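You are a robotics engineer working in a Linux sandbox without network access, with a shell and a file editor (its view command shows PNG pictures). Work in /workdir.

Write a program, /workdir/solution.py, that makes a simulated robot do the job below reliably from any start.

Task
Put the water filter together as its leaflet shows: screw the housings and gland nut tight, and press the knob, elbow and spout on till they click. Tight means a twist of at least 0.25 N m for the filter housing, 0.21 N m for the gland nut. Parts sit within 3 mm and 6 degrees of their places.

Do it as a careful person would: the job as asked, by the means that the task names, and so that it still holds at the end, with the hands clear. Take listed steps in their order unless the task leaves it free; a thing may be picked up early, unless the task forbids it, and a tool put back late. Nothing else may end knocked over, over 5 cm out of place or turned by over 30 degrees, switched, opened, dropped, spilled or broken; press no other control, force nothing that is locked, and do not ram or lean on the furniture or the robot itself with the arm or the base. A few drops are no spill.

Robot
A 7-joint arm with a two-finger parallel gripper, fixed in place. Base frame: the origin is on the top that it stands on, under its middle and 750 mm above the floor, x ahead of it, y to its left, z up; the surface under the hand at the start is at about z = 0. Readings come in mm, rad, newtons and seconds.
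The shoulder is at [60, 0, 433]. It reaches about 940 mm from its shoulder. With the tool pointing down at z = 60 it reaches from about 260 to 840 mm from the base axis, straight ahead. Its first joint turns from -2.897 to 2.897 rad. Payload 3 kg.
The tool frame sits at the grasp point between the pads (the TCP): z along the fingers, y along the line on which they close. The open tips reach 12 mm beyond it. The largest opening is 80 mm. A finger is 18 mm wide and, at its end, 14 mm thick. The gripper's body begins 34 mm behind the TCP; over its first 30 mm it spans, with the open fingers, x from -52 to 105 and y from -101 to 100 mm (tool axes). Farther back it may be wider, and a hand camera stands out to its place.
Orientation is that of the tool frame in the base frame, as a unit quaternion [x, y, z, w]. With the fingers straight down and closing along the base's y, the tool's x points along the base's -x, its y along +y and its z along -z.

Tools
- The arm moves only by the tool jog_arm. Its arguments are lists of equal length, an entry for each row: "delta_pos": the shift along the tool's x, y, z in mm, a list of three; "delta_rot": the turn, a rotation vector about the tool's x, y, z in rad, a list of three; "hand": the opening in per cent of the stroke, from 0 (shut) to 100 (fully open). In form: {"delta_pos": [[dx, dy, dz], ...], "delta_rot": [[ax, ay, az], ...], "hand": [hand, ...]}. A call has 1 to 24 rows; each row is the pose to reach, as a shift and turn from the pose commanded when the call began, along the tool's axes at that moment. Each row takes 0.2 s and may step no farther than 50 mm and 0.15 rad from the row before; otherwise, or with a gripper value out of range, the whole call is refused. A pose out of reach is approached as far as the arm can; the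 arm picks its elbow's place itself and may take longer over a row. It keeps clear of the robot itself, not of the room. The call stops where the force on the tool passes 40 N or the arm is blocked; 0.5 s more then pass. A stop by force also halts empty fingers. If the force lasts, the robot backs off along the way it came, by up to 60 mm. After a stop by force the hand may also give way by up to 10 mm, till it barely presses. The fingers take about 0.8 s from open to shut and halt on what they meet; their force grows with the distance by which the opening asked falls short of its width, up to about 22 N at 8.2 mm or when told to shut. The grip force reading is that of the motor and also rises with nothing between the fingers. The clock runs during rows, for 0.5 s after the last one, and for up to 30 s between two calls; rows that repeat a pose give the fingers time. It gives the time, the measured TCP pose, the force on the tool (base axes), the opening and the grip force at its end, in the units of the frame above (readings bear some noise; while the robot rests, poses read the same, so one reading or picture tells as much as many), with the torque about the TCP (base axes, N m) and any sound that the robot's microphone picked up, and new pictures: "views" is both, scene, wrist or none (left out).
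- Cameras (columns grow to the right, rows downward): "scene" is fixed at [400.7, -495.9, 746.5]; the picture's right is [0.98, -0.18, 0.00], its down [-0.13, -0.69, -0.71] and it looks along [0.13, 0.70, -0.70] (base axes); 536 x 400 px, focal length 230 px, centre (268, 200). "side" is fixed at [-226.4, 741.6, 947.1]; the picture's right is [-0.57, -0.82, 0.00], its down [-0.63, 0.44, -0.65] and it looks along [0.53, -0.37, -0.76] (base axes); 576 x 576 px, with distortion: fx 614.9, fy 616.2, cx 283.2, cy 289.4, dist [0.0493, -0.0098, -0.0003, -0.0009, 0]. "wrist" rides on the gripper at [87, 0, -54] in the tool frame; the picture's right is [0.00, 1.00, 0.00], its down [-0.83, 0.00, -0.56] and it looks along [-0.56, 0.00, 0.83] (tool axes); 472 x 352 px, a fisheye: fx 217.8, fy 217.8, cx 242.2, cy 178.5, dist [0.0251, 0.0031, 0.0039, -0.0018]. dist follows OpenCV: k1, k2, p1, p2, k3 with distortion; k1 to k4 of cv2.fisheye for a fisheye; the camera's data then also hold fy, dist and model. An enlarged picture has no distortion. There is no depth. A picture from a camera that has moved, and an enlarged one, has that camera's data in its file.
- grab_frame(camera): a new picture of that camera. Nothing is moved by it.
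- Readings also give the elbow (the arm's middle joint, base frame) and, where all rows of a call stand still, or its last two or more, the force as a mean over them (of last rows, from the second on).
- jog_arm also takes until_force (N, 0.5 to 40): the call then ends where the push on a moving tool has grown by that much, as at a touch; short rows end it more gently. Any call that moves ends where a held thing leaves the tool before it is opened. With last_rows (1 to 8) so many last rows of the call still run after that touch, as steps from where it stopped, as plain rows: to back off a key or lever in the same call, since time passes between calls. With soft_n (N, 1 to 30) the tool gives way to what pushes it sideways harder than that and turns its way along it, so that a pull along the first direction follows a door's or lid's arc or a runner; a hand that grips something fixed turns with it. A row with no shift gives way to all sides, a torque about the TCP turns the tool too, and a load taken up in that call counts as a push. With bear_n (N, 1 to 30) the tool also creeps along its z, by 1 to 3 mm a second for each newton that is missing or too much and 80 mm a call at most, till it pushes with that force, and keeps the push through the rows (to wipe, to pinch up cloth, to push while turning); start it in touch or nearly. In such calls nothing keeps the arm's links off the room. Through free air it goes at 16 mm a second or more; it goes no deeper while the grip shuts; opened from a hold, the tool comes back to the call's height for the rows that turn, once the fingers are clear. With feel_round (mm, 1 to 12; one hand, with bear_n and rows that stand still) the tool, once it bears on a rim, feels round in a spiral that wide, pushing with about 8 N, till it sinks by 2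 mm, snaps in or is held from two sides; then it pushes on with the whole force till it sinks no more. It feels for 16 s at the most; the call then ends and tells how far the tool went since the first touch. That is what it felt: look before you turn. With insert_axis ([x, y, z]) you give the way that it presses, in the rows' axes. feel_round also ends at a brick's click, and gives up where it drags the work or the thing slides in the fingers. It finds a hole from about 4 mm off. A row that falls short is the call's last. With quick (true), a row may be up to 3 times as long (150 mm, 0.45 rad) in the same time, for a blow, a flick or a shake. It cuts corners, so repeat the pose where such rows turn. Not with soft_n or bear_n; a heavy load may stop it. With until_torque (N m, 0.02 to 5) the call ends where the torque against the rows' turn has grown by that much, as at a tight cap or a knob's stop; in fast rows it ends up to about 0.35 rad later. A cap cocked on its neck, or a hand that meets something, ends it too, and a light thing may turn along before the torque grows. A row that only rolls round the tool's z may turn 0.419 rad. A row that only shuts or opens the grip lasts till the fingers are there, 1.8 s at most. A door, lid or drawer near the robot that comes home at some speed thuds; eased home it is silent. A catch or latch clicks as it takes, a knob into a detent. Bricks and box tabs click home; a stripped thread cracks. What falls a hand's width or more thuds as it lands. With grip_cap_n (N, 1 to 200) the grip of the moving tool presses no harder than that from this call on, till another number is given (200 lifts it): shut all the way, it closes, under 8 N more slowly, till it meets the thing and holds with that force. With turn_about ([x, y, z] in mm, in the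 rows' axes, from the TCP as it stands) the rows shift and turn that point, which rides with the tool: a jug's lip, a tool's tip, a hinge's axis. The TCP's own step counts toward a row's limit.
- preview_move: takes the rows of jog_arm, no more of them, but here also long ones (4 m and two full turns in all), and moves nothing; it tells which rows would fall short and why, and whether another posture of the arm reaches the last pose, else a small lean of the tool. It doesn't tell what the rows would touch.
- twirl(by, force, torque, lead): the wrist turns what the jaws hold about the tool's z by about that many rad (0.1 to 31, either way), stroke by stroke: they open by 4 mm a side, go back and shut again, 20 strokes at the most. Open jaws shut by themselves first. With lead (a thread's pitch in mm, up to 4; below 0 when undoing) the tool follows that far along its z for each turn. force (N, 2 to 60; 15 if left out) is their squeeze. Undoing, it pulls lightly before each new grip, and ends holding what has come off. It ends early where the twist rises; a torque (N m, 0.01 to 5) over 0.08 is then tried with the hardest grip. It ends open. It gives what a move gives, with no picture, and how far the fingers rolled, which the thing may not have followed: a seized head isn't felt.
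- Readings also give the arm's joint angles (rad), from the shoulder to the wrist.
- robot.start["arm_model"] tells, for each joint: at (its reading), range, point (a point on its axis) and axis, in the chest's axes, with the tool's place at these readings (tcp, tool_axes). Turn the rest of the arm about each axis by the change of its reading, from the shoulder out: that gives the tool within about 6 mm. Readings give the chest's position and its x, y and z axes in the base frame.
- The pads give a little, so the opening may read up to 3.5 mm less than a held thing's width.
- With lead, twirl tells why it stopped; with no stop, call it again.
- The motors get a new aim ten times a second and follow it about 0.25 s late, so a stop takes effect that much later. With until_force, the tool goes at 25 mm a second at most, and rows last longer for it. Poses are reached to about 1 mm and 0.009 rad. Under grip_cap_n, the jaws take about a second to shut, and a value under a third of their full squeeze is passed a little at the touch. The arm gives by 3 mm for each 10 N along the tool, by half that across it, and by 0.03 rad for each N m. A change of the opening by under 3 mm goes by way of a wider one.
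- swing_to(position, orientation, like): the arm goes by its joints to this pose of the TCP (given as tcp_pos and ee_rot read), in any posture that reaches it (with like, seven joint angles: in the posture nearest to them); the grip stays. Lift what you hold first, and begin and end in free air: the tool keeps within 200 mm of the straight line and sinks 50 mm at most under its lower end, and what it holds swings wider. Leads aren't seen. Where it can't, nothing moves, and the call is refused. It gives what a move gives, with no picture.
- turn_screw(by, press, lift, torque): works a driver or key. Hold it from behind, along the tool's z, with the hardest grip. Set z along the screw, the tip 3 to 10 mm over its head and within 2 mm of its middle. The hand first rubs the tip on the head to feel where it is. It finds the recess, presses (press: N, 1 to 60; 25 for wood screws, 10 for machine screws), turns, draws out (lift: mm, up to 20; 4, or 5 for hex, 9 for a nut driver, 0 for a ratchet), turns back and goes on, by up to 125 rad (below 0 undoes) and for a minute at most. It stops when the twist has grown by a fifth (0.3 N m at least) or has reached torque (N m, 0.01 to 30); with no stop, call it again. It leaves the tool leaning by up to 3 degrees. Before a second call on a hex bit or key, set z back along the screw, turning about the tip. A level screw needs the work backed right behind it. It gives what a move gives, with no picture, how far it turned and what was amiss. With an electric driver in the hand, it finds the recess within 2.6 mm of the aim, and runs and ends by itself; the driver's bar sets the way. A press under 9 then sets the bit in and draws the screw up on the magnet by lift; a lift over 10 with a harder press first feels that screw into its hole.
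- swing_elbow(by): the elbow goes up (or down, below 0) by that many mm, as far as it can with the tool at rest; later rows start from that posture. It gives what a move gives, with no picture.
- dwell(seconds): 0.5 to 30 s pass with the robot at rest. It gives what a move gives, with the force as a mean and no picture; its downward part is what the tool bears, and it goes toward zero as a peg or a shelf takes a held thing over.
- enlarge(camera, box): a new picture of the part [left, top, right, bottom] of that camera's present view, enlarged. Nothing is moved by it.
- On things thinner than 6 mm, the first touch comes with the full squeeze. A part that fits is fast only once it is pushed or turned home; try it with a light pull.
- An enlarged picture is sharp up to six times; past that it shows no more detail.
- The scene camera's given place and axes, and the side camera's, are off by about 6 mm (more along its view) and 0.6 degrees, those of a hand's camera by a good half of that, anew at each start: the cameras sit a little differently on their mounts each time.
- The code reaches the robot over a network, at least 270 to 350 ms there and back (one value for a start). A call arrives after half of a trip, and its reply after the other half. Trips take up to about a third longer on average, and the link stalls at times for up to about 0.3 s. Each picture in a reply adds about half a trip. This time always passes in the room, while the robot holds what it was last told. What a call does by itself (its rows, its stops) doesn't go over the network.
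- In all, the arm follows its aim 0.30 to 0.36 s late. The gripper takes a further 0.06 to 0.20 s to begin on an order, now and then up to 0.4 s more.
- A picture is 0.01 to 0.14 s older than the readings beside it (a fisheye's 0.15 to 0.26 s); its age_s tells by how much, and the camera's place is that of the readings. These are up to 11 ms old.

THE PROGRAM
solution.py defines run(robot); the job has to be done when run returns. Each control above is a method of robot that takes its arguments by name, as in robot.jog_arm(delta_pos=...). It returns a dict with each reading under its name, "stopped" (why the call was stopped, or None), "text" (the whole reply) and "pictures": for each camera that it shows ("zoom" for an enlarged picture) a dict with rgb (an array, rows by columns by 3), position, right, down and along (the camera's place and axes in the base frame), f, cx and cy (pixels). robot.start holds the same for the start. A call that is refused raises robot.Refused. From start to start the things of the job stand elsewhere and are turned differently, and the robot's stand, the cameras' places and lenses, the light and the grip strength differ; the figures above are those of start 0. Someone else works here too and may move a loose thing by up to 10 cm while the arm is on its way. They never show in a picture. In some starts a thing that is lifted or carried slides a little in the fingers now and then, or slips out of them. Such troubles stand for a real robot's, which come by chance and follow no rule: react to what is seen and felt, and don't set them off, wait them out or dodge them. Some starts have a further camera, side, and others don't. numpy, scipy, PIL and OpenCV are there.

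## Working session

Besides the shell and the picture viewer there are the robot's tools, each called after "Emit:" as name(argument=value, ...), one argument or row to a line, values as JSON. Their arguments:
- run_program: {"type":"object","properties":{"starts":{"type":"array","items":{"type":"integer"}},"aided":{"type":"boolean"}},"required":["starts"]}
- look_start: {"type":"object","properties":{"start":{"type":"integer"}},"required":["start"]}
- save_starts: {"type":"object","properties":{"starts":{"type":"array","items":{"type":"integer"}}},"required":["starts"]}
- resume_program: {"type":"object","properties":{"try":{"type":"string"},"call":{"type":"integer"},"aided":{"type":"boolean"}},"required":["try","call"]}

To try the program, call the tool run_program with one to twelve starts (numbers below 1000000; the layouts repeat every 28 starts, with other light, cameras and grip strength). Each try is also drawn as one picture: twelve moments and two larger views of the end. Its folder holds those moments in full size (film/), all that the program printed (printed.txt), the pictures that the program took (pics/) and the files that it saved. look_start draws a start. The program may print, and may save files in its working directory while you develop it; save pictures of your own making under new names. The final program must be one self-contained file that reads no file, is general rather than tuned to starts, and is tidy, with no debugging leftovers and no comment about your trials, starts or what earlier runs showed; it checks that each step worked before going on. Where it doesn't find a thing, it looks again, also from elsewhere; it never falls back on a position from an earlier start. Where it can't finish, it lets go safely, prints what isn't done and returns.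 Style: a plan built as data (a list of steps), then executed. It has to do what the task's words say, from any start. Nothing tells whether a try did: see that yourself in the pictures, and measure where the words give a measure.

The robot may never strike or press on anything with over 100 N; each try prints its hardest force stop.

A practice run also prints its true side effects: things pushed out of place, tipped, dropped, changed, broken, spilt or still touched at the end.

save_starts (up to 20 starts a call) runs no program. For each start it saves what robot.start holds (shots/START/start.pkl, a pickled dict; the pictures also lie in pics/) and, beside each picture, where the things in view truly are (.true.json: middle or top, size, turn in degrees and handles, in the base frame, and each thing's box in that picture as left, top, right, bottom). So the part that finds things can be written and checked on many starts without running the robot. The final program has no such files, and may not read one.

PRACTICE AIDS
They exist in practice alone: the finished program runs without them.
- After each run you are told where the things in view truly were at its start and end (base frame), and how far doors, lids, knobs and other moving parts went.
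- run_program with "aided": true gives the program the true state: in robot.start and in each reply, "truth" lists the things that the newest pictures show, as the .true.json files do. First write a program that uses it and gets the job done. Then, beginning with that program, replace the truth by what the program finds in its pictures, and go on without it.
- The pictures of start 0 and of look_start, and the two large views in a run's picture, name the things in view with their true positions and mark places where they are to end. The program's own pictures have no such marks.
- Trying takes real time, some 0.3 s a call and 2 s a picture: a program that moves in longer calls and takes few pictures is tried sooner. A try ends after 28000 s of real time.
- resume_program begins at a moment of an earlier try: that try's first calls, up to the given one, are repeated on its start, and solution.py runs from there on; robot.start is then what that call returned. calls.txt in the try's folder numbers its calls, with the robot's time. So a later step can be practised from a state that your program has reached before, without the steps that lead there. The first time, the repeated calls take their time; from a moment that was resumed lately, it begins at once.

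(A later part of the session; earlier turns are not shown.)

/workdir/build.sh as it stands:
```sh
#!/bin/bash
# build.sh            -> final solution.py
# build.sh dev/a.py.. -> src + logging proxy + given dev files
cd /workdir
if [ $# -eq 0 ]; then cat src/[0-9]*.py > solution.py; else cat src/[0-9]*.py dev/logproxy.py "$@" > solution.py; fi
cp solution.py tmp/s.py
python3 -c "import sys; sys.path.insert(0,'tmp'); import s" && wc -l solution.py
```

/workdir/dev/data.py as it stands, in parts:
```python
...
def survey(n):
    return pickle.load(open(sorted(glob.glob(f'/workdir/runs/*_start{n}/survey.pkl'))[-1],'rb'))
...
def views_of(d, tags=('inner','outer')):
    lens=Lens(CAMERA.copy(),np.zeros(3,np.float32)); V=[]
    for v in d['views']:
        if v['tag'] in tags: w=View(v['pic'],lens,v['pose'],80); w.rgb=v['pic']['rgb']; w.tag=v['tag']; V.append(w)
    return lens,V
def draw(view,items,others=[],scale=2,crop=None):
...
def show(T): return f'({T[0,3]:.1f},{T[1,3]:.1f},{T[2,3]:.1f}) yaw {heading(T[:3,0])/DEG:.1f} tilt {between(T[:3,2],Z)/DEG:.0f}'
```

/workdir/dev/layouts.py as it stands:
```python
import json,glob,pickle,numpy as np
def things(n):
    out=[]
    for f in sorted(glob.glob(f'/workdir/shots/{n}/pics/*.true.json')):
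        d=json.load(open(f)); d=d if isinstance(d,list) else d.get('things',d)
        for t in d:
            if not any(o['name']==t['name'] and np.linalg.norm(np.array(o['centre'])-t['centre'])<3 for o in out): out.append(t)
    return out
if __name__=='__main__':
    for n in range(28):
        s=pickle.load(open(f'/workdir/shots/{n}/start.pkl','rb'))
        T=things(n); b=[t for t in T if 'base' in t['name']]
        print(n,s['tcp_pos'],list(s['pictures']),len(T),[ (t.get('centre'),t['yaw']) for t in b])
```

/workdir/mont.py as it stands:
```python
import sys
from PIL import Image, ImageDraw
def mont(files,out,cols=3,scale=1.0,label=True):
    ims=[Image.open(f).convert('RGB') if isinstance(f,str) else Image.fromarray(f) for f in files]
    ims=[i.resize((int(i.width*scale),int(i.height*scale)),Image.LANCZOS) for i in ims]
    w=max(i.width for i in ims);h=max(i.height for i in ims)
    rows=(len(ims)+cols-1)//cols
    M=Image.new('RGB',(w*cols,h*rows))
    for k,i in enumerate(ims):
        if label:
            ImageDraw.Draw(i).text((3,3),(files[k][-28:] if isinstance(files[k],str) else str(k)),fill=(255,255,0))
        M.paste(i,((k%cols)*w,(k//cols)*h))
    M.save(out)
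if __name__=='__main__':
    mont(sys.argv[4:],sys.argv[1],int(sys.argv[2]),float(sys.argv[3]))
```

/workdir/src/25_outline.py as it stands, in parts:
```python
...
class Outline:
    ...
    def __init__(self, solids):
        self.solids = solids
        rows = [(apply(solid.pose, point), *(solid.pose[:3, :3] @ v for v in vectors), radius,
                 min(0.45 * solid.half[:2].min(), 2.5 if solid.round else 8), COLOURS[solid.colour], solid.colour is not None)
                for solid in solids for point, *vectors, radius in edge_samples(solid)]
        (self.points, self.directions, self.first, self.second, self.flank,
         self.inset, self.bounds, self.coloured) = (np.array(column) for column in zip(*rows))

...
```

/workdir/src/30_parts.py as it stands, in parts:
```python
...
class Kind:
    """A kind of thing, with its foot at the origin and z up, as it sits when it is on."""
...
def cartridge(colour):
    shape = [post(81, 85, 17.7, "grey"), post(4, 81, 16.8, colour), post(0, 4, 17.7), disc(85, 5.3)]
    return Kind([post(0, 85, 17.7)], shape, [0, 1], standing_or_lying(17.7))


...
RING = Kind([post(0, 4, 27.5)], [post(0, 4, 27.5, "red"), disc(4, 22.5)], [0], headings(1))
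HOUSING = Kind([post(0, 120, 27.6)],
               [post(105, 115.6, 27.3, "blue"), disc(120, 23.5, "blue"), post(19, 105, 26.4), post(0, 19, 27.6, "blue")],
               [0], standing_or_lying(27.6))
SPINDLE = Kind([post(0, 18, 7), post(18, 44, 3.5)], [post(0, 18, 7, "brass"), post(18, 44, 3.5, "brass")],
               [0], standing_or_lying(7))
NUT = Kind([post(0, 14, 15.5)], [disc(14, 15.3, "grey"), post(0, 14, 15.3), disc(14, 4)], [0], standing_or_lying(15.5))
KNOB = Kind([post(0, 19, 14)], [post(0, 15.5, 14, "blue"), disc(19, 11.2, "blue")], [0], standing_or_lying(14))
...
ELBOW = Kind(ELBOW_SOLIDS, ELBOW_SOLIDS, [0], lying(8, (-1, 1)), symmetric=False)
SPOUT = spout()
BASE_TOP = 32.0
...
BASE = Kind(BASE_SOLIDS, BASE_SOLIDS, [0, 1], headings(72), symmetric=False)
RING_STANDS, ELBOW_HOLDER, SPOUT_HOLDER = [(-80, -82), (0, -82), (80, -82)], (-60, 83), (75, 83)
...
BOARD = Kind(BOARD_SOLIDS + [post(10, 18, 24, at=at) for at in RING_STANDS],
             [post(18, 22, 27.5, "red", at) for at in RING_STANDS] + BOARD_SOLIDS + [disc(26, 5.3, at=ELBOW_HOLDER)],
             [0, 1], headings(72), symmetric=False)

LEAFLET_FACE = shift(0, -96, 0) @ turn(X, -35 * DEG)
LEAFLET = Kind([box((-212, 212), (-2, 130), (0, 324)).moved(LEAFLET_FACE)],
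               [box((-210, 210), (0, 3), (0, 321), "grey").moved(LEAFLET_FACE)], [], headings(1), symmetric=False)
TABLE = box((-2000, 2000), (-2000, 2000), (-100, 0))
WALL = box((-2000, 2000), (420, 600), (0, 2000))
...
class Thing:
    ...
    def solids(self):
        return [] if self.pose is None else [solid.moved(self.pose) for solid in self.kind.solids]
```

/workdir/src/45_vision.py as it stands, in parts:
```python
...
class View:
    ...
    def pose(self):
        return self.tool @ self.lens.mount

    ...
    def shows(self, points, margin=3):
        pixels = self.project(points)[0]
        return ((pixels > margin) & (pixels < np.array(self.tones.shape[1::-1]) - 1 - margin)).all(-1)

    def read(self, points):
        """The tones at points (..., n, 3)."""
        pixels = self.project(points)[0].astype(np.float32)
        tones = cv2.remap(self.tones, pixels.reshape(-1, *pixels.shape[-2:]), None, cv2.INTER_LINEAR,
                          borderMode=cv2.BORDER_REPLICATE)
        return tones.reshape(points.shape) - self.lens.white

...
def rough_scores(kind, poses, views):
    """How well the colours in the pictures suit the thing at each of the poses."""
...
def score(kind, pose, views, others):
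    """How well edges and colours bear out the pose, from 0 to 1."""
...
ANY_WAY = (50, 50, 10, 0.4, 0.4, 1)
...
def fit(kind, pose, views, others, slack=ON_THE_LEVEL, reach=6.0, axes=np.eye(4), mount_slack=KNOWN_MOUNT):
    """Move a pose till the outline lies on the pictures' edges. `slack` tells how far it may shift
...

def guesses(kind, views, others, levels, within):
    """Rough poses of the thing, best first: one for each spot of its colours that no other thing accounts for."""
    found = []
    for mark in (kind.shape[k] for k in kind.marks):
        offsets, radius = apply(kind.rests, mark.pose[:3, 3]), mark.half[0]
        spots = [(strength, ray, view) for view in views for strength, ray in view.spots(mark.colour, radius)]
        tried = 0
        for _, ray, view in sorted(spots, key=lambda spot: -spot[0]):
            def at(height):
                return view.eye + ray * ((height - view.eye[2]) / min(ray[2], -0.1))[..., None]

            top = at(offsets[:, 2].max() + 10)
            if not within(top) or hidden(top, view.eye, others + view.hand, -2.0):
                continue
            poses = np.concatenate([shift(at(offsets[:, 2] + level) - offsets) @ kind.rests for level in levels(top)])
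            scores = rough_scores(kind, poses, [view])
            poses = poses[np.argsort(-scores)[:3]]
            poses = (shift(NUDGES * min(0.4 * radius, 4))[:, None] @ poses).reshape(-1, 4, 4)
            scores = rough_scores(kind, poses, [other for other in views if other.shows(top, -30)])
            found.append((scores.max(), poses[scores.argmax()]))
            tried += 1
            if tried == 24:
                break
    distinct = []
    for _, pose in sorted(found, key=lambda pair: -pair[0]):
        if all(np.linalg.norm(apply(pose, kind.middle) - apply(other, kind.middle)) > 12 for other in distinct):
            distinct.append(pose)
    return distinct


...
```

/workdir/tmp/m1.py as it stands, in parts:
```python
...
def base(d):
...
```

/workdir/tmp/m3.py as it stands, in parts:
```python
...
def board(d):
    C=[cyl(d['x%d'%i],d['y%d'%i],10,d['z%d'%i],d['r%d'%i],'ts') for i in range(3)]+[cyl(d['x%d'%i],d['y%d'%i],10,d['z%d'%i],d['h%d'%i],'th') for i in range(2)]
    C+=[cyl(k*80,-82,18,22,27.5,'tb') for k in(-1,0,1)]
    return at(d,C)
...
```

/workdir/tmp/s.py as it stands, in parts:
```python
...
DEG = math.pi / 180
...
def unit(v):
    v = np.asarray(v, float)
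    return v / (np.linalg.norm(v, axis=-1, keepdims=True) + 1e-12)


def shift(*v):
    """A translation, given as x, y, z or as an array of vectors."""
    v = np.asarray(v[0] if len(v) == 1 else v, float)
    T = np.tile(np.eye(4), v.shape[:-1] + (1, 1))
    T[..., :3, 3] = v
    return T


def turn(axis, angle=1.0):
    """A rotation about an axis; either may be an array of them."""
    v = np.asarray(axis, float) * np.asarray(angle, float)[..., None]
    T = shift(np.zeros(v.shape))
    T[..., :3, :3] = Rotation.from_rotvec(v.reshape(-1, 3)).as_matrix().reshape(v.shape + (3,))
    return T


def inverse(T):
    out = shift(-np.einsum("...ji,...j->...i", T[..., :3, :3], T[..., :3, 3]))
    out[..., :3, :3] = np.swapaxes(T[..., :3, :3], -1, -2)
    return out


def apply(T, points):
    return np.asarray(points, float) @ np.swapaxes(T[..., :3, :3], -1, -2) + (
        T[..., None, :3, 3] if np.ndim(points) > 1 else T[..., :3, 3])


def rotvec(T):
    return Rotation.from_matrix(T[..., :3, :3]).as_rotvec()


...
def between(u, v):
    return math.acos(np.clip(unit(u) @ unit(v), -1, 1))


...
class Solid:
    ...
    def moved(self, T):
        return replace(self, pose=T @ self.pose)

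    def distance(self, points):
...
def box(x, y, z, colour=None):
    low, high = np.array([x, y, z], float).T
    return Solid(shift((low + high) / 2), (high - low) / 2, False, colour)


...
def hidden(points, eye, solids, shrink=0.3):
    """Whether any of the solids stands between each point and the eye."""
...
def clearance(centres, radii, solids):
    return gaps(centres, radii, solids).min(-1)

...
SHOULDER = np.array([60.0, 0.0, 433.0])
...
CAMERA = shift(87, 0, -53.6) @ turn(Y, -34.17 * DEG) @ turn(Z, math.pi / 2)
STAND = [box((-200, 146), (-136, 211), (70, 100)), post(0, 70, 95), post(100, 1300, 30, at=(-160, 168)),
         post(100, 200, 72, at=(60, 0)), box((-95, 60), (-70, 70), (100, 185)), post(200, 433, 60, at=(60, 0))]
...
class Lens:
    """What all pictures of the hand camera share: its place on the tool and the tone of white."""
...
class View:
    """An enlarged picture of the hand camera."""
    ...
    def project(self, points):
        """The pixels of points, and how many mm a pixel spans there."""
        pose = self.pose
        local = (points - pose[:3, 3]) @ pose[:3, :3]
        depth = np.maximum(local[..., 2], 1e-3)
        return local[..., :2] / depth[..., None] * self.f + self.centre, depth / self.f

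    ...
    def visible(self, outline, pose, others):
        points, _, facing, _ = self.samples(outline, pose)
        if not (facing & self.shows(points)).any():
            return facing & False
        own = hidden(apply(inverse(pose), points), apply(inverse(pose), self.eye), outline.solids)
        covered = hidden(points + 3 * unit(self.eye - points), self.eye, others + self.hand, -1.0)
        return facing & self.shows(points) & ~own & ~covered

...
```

View /workdir/tmp/a.png

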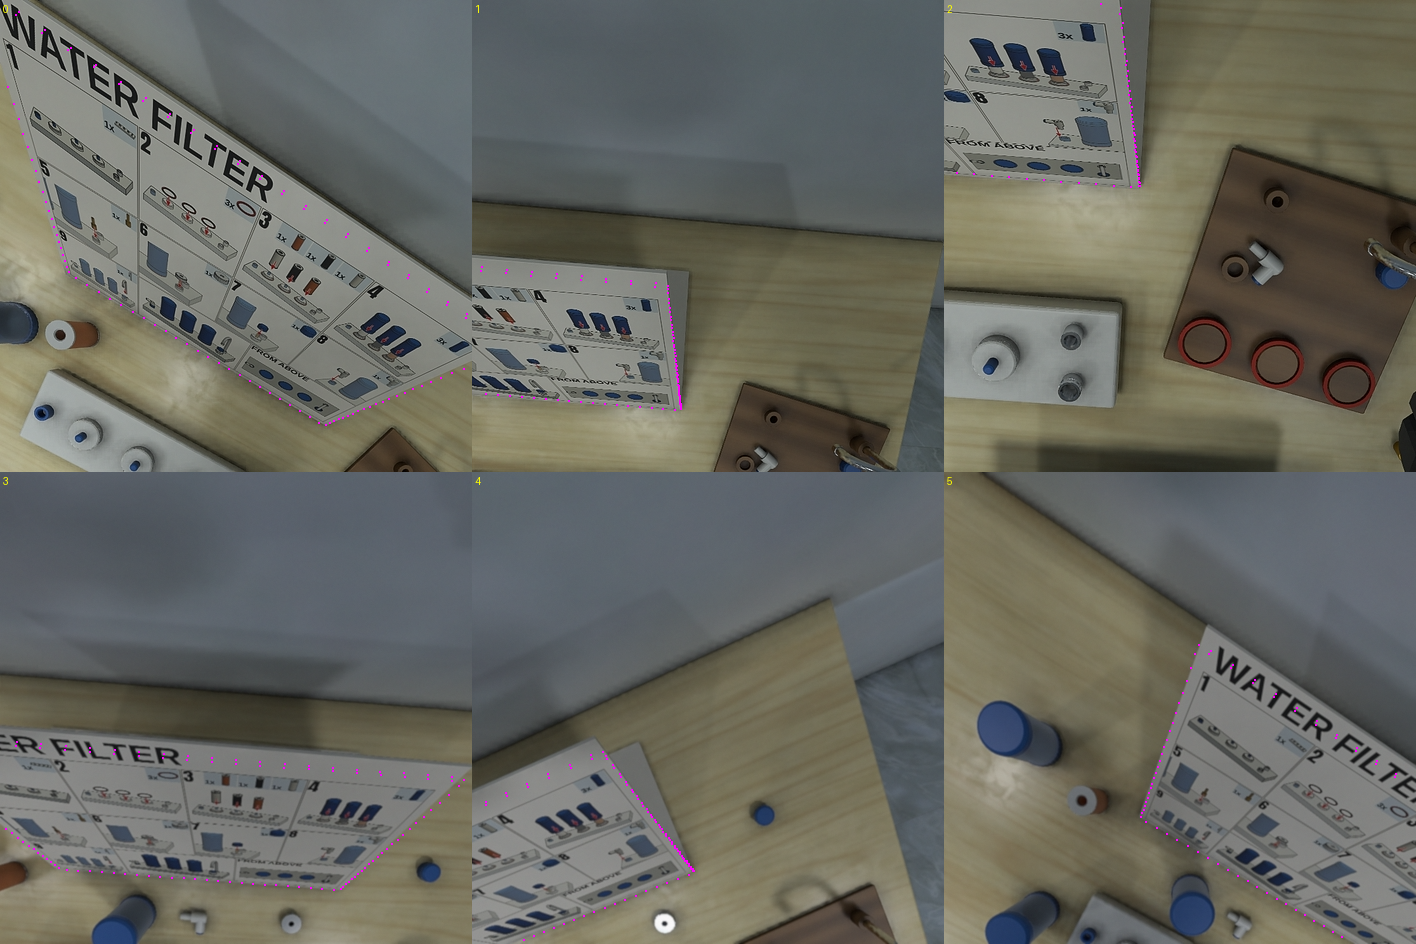

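```bash
cd /workdir; python3 - <<'EOF'
s=open('src/25_outline.py').read()
s=s.replace("min(0.45 * solid.half[:2].min(), 2.5 if solid.round else 8)","min(0.45 * np.median(solid.half), 2.5 if solid.round else 8)")
open('src/25_outline.py','w').write(s)
s=open('src/30_parts.py').read()
s=s.replace("turn(X, -35 * DEG)","turn(X, -30 * DEG)").replace("(-2, 130), (0, 324))","(-2, 60), (0, 307))").replace("(0, 3), (0, 321)","(0, 3), (0, 305)")
s=s.replace("LEAFLET = Kind([box((-212, 212), (-2, 60), (0, 307)).moved(LEAFLET_FACE)],","LEAFLET = Kind([box((-212, 212), (-2, 60), (0, 307)).moved(LEAFLET_FACE), box((-212, 212), (-96, 98), (0, 4))],")
open('src/30_parts.py','w').write(s)
s=open('src/45_vision.py').read()
s=s.replace("def guesses(kind, views, others, levels, within):","def guesses(kind, views, others, floors, within):")
s=s.replace('''            poses = np.concatenate([shift(at(offsets[:, 2] + level) - offsets) @ kind.rests for level in levels(top)])
            scores''','''            levels = {solid.pose[2, 3] + solid.half[2] for solid in floors if solid.distance(top * (1, 1, 0)) < 50}
            poses = np.concatenate([shift(at(offsets[:, 2] + level) - offsets) @ kind.rests for level in levels])
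            poses = poses[np.abs(clearance(apply(poses, kind.balls[:, :3]), kind.balls[:, 3], floors)) < 4]
            if not len(poses):
                continue
            scores''')
open('src/45_vision.py','w').write(s)
EOF
cat > src/47_room.py <<'EOF'


# ---------------------------------------------------------------- what is where

REACH = 900.0
SURE = 0.55


class Room:
    """The things of the job, each with the pose at which it was last seen."""

    def __init__(self, parts):
        self.base, self.board, self.leaflet = Thing("base", BASE), Thing("board", BOARD), Thing("leaflet", LEAFLET)
        self.parts = parts
        self.things = [self.base, self.board, self.leaflet] + parts

    def in_sight(self, *without):
        """The solids that can hide something."""
        return STAND + [solid for thing in self.things if thing not in without for solid in thing.solids()]

    def obstacles(self, *without):
        wall = [] if self.base.pose is None else [WALL.moved(self.base.pose)]
        return [TABLE] + wall + self.in_sight(*without)[len(STAND):]

    def floors(self, thing):
        """The solids that the thing may rest on."""
        return [TABLE] + (self.base.solids() + self.board.solids() if thing in self.parts else [])

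    def in_reach(self, point):
        behind = self.base.pose is not None and WALL.moved(self.base.pose).distance(point) < 20
        return np.linalg.norm((point - SHOULDER)[:2]) < REACH and not behind

    def settle(self, thing, pose, views):
        """The best fit near a pose, as (score, pose); a part may also be tilted or on another level."""
        others = self.in_sight(thing)
        fits = [fit(thing.kind, pose, views, others)]
        if thing in self.parts:
            fits.append(fit(thing.kind, fit(thing.kind, fits[0], views, others, ANY_WAY), views, others, ANY_WAY, 3))
        scores = [score(thing.kind, pose, views, others) - 0.04 * k for k, pose in enumerate(fits)]
        return max(scores), fits[np.argmax(scores)]

    def search(self, thing, views, within=None):
        """The most likely place of a thing in the pictures, as (score, pose)."""
        poses = guesses(thing.kind, views, self.in_sight(thing), self.floors(thing), within or self.in_reach)
        return max((self.settle(thing, pose, views) for pose in poses[:4]), key=lambda pair: pair[0], default=(0, None))

    def search_leaflet(self, views):
        places = shift([(u, v, 0) for u in range(-240, 241, 15) for v in range(200, 370, 12)])
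        poses = (self.base.pose @ places[:, None] @ turn(Z, np.arange(-16, 17, 4) * DEG)).reshape(-1, 4, 4)
        views = [view for view in views if view.shows(apply(self.base.pose, (0, 220, 60)), -60)]
        scores = np.concatenate([rough_scores(LEAFLET, some, views) for some in np.array_split(poses, 12)])
        return self.settle(self.leaflet, fit(LEAFLET, poses[scores.argmax()], views, STAND, reach=14), views)

    def white(self, views):
        """The tone of the base's top."""
        points = apply(self.base.pose, [(u, v, BASE_TOP) for u in range(-170, 171, 20) for v in (-42, 42)])
        tones = [view.read(points[None])[0, view.shows(points) & ~hidden(points, view.eye, STAND + view.hand)] for view in views]
        return views[0].lens.white + np.median(np.concatenate(tones), axis=0) * np.float32((0, 1, 1))
EOF
./build.sh; cat >> dev/data.py <<'EOF'
def kit():
    return [Thing('ring',RING) for _ in range(3)]+[Thing('housing',HOUSING) for _ in range(3)]+[Thing(c,cartridge(k)) for c,k in (('orange','orange'),('black','black'),('white','pale'))]+[Thing(n,k) for n,k in (('spout',SPOUT),('knob',KNOB),('spindle',SPINDLE),('elbow',ELBOW),('nut',NUT))]
def centre(th,pose):
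    c={'elbow':(8.5,0,20),'spout':(32.4,0,76)}.get(th.name,th.kind.middle); return apply(pose,c)
def error(th,pose,known):
    if pose is None: return 999,None
    c=centre(th,pose); t=min((t for t in known if th.name in t['name']),key=lambda t:np.linalg.norm(c-t['centre'])); return np.linalg.norm(c-t['centre']),t
EOF
cat > tmp/t.py <<'EOF'
import sys; sys.path.insert(0,'/workdir/dev')
from data import *
res=pickle.load(open('tmp/bases.pkl','rb')); out={}
for n in map(int,sys.argv[1:]):
    d=survey(n); lens,V=views_of(d); room=Room(kit()); room.base.pose,lens.mount,lens.white=res[n]; t=time.time()
    s,room.leaflet.pose=room.search_leaflet(V); tl=[t for t in d['known'] if 'leaf' in t['name']][0]
    line=f'{n} leaf {s:.2f} {np.linalg.norm(room.leaflet.pose[:2,3]-tl["centre"][:2]):.0f} '
    s,room.board.pose=room.search(room.board,V); line+=f'board {s:.2f} '
    for th in room.parts:
        if th.name=='spout': s,th.pose=room.settle(th,room.board.pose@shift(*SPOUT_HOLDER,10)@turn(Z,math.pi),V)
        else: s,th.pose=room.search(th,V)
        e,tr=error(th,th.pose,d['known']); line+=f'{th.name[:3]} {s:.2f}/{e:.0f}'+('! ' if e>4 else ' ')
    print(line,f'{time.time()-t:.0f}s'); out[n]=room
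    pickle.dump([(th.name,th.pose) for th in room.things],open(f'tmp/room{n}.pkl','wb'))
EOF
export OMP_NUM_THREADS=1 OPENBLAS_NUM_THREADS=1; python3 tmp/t.py 0 1 2 3 4 5 > tmp/o1 & python3 tmp/t.py 6 7 8 9 10 11 > tmp/o2; wait; cat tmp/o1 tmp/o2
```

```text
915 solution.py
0 leaf 0.70 2 board 0.74 rin 0.15/844! rin 0.16/847! rin 0.17/847! hou 0.67/4! hou 0.60/3 hou 0.34/105! ora 0.80/4 bla 0.83/4 whi 0.77/4! spo 0.61/1 kno 0.69/4! spi 0.78/2 elb 0.73/5! nut 0.65/991!  16s
1 leaf 0.65 3 board 0.53 rin 0.09/238! rin 0.08/238! rin 0.09/238! hou 0.62/4 hou 0.61/5! hou 0.59/1 ora 0.78/4 bla 0.77/3 whi 0.69/1 spo 0.51/2 kno 0.60/5! spi 0.72/3 elb 0.56/304! nut 0.75/6!  23s
2 leaf 0.77 1 board 0.75 rin 0.12/788! rin 0.14/788! rin 0.12/788! hou 0.64/2 hou 0.64/1 hou 0.43/194! ora 0.82/1 bla 0.77/2 whi 0.76/1 spo 0.53/2 kno 0.79/2 spi 0.81/7! elb 0.69/2 nut 0.82/2  17s
3 leaf 0.74 2 board 0.62 rin 0.03/340! rin 0.04/340! rin 0.04/340! hou 0.59/5! hou 0.56/5! hou 0.46/99! ora 0.55/4 bla 0.77/5! whi 0.64/6! spo 0.40/3 kno 0.59/6! spi 0.72/2 elb 0.65/6! nut 0.74/2  19s
4 leaf 0.73 1 board 0.72 rin 0.14/884! rin 0.17/882! rin 0.12/880! hou 0.65/4 hou 0.62/3 hou 0.62/4 ora 0.80/4 bla 0.74/2 whi 0.78/2 spo 0.53/2 kno 0.77/2 spi 0.80/3 elb 0.75/3 nut 0.89/2  18s
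5 leaf 0.66 1 board 0.67 rin 0.11/814! rin 0.16/820! rin 0.12/814! hou 0.60/5! hou 0.58/7! hou 0.35/399! ora 0.76/5! bla 0.76/6! whi 0.80/6! spo 0.50/1 kno 0.68/2 spi 0.72/3 elb 0.62/6! nut 0.81/6!  22s
6 leaf 0.75 1 board 0.75 rin 0.10/802! rin 0.15/802! rin 0.15/802! hou 0.65/5! hou 0.63/2 hou 0.59/3 ora 0.82/3 bla 0.77/2 whi 0.81/2 spo 0.57/2 kno 0.58/1 spi 0.79/6! elb 0.70/4! nut 0.85/1  20s
7 leaf 0.73 1 board 0.45 rin 0.13/811! rin 0.10/810! rin 0.12/813! hou 0.69/3 hou 0.61/5! hou 0.60/5! ora 0.81/3 bla 0.77/4 whi 0.77/1 spo 0.37/12! kno 0.69/4 spi 0.82/2 elb 0.72/7! nut 0.87/3  20s
8 leaf 0.70 1 board 0.71 rin 0.13/866! rin 0.14/866! rin 0.14/866! hou 0.61/3 hou 0.60/5! hou 0.57/6! ora 0.77/6! bla 0.75/4 whi 0.75/4 spo 0.52/2 kno 0.71/3 spi 0.72/5! elb 0.69/1 nut 0.82/0  19s
9 leaf 0.75 1 board 0.73 rin 0.12/832! rin 0.14/831! rin 0.14/817! hou 0.63/3 hou 0.60/3 hou 0.59/4 ora 0.56/165! bla 0.81/1 whi 0.78/1 spo 0.57/2 kno 0.81/3 spi 0.77/2 elb 0.68/0 nut 0.87/1  19s
10 leaf 0.69 4 board 0.52 rin 0.11/806! rin 0.13/797! rin 0.07/803! hou 0.62/8! hou 0.58/3 hou 0.56/7! ora 0.73/5! bla 0.71/6! whi 0.76/4! spo 0.51/5! kno 0.68/7! spi 0.77/3 elb 0.54/998! nut 0.60/1005!  21s
11 leaf 0.61 6 board 0.66 rin 0.13/820! rin 0.14/820! rin 0.14/820! hou 0.62/4! hou 0.61/2 hou 0.59/5! ora 0.78/3 bla 0.76/2 whi 0.78/1 spo 0.49/7! kno 0.70/5! spi 0.68/3 elb 0.68/6! nut 0.73/5!  18s
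```

```bash
cd /workdir; cat > tmp/t2.py <<'EOF'
import sys; sys.path.insert(0,'/workdir/dev')
from data import *
res=pickle.load(open('tmp/bases.pkl','rb')); ims=[]
for n in map(int,sys.argv[1:]):
    d=survey(n); lens,V=views_of(d); room=Room(kit()); room.base.pose,lens.mount,lens.white=res[n]
    for th,(nm,p) in zip(room.things,pickle.load(open(f'tmp/room{n}.pkl','rb'))): th.pose=p
    used=[]
    for th in room.parts:
        e,t=error(th,th.pose,d['known'])
        if e<15: used.append(t); c=centre(th,th.pose); r=unit((c-SHOULDER)*(1,1,0)); dd=c-t['centre']; print(n,th.name,round(np.linalg.norm((c-SHOULDER)[:2])),np.array([dd@r,dd@np.cross(Z,r),dd[2]]),round(between(th.pose[:3,2],Z)/DEG),t['tilt'])
    for t in d['known']:
        if t not in used and not any(k in t['name'] for k in('ring','leaf')):
            c=np.array(t['centre']); print('  missed',t['name'],c)
            for v in V:
                if v.shows(c,10): u=v.project(c)[0].astype(int); ims.append(np.pad(v.rgb,((90,90),(90,90),(0,0)))[u[1]:u[1]+180,u[0]:u[0]+180])
mont(ims,'tmp/a.png',9,1)
EOF
python3 tmp/t2.py 0 1 2 3 5 9 10 | grep -E "^(0|10) |missed"
```

```text
0 housing 701 [ 0.88 -1.28  4.16] 1 0
0 housing 593 [ 1.27 -3.19  0.  ] 0 0
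0 orange 536 [ 1.46 -1.53  3.1 ] 1 0
0 black 655 [ 0.96 -1.71  2.97] 1 0
0 white 454 [ 0.98 -0.96  3.83] 0 0
0 spout 399 [ 0.21 -0.63  0.  ] 0 1
0 knob 371 [-0.95 -0.66  4.  ] 90 0
0 spindle 268 [-0.09 -1.72  1.75] 0 0
0 elbow 324 [ 0.88 -2.29  4.33] 91 90
  missed filter housing [353. 683.  60.]
  missed gland nut [  90. -143.    7.]
  missed inlet elbow [750. 148.  11.]
  missed filter housing [212.  71.  60.]
  missed level float [562. 272.  45.]
  missed filter housing [ 743. -303.   60.]
  missed filter housing [220.  39.  60.]
  missed orange cartridge [514. 398.  43.]
10 housing 542 [4.59 1.11 6.2 ] 0 0
10 housing 197 [1.99 0.24 2.8 ] 0 0
10 housing 346 [3.29 1.21 5.62] 1 0
10 orange 404 [2.68 0.83 4.61] 1 0
10 black 338 [3.25 1.15 4.84] 1 0
10 white 527 [ 4.04  1.51 -0.5 ] 0 0
10 spout 496 [4.59 0.65 0.  ] 0 1
10 knob 429 [4.46 1.56 5.64] 7 0
10 spindle 403 [2.36 1.19 1.75] 0 0
  missed gland nut [ 168. -390.   14.]
  missed inlet elbow [ -79. -492.   12.]
  missed level float [562. 272.  45.]
```

View /workdir/tmp/a.png

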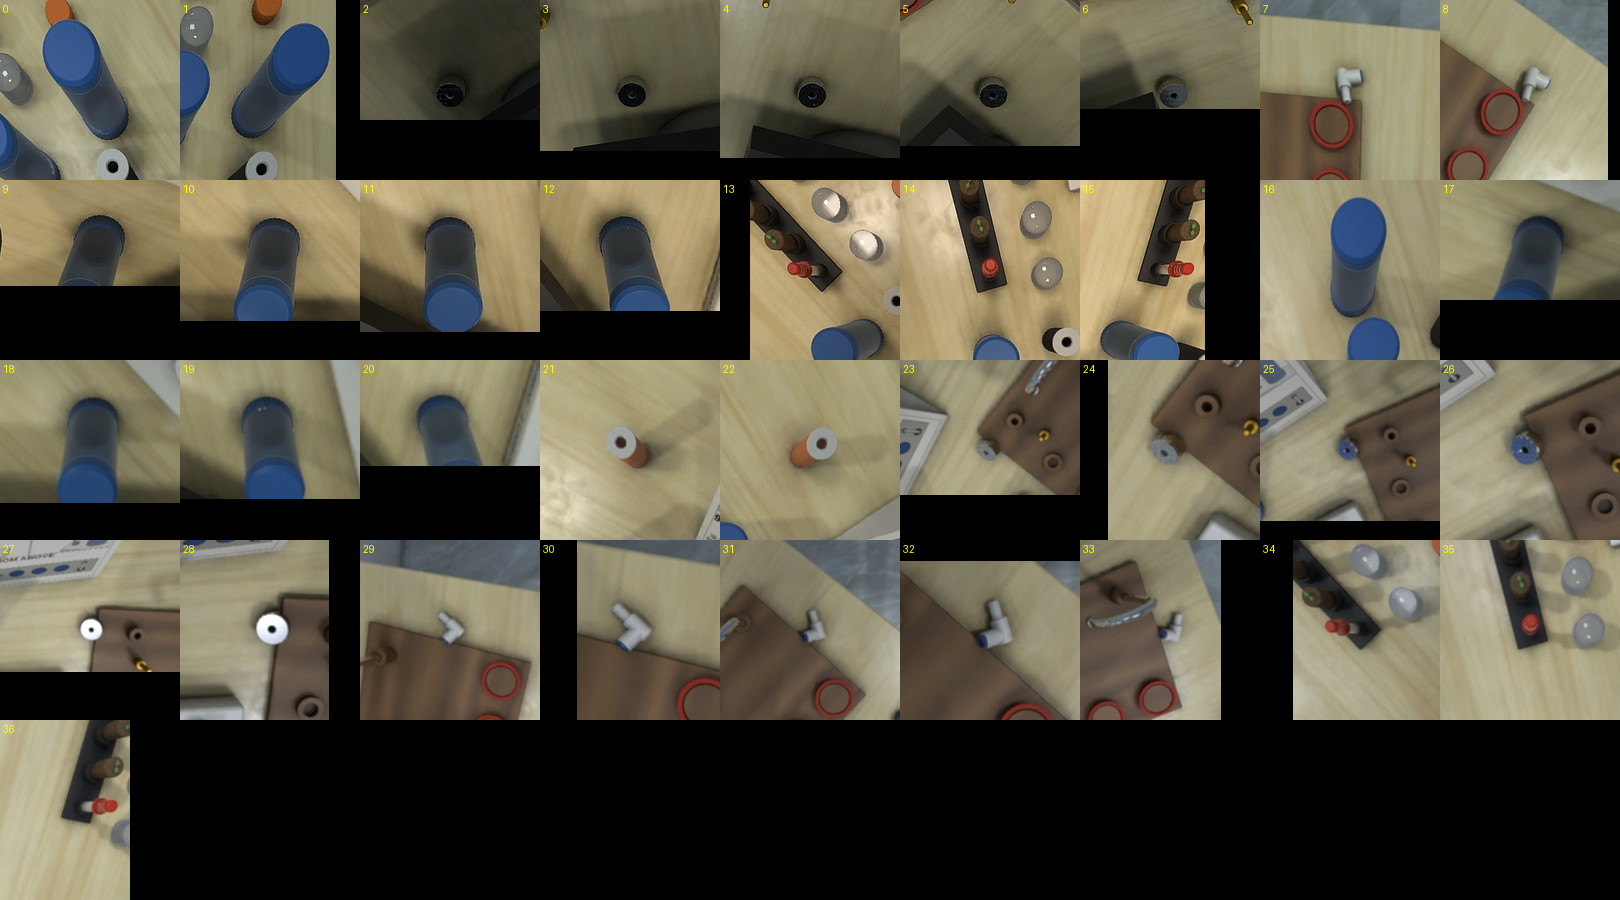

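```bash
cd /workdir; cat > tmp/t3.py <<'EOF'
import sys; sys.path.insert(0,'/workdir/dev')
from data import *
L=pickle.load(open('runs/008_start0/log.pkl','rb')); print(len(L),type(L[0]),[type(x) for x in L[0]])
lens=Lens(CAMERA.copy(),np.float32((0,-.04,-.02))); V=[]
for z,p,R in L:
    T=shift(p); T[:3,:3]=R; v=View(z,lens,T,80); v.rgb=z['rgb']; V.append(v)
B=shift(265,260,0)@turn(Z,-90*DEG)
V=[v for v in V if v.visible(BASE.outline,B,[]).sum()>30]; print(len(V),[int(v.f) for v in V])
for r in (12,6,3): B=fit(BASE,B,V,STAND,reach=r,mount_slack=(4,4,8,.008,.008,.008)); m=inverse(CAMERA)@lens.mount; print(show(B),m[:3,3],rotvec(m)*1000,score(BASE,B,V,STAND))
mont([draw(v,[(BASE,B)],STAND,scale=2) for v in V[:6]],'tmp/a.png',3,.7)
EOF
python3 tmp/t3.py
```

```text
46 <class 'tuple'> [<class 'dict'>, <class 'numpy.ndarray'>, <class 'numpy.ndarray'>, <class 'str'>, <class 'numpy.ndarray'>]Traceback (most recent call last):
  File "/workdir/tmp/t3.py", line 5, in <module>
    for z,p,R in L:
        ^^^^^
ValueError: too many values to unpack (expected 3)
```

View /workdir/tmp/a.png

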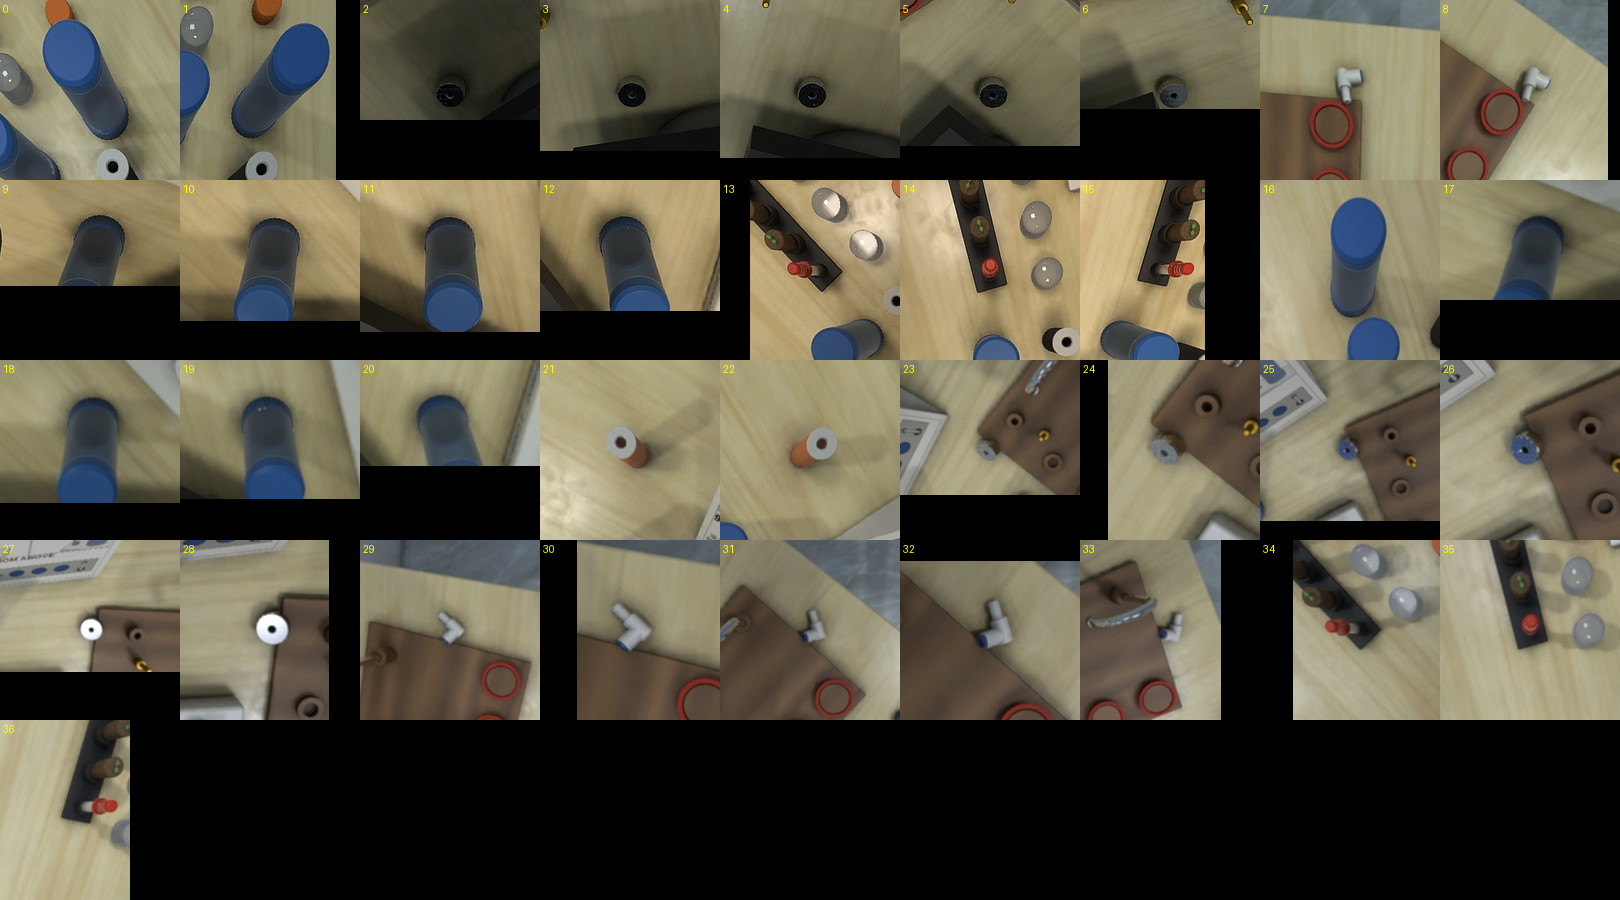

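```bash
cd /workdir; sed -i 's/for z,p,R in L:/for z,p,R,*_ in L:/' tmp/t3.py; python3 tmp/t3.py
```

```text
46 <class 'tuple'> [<class 'dict'>, <class 'numpy.ndarray'>, <class 'numpy.ndarray'>, <class 'str'>, <class 'numpy.ndarray'>]
24 [815, 424, 1037, 507, 933, 652, 933, 414, 933, 800, 1331, 1348, 654, 933, 245, 862, 769, 933, 426, 815, 1314, 1327, 542, 978]
(265.0,260.1,-0.0) yaw -90.0 tilt 0 [1.79 3.49 9.52] [ 3.91  2.15 -6.06] 0.7171876369004138
(265.0,260.1,-0.0) yaw -90.0 tilt 0 [1.82 3.48 9.55] [ 3.91  2.06 -6.18] 0.7171870014225374
(265.0,260.1,-0.0) yaw -90.0 tilt 0 [1.83 3.44 9.59] [ 3.87  2.04 -6.21] 0.7176247009681366
```

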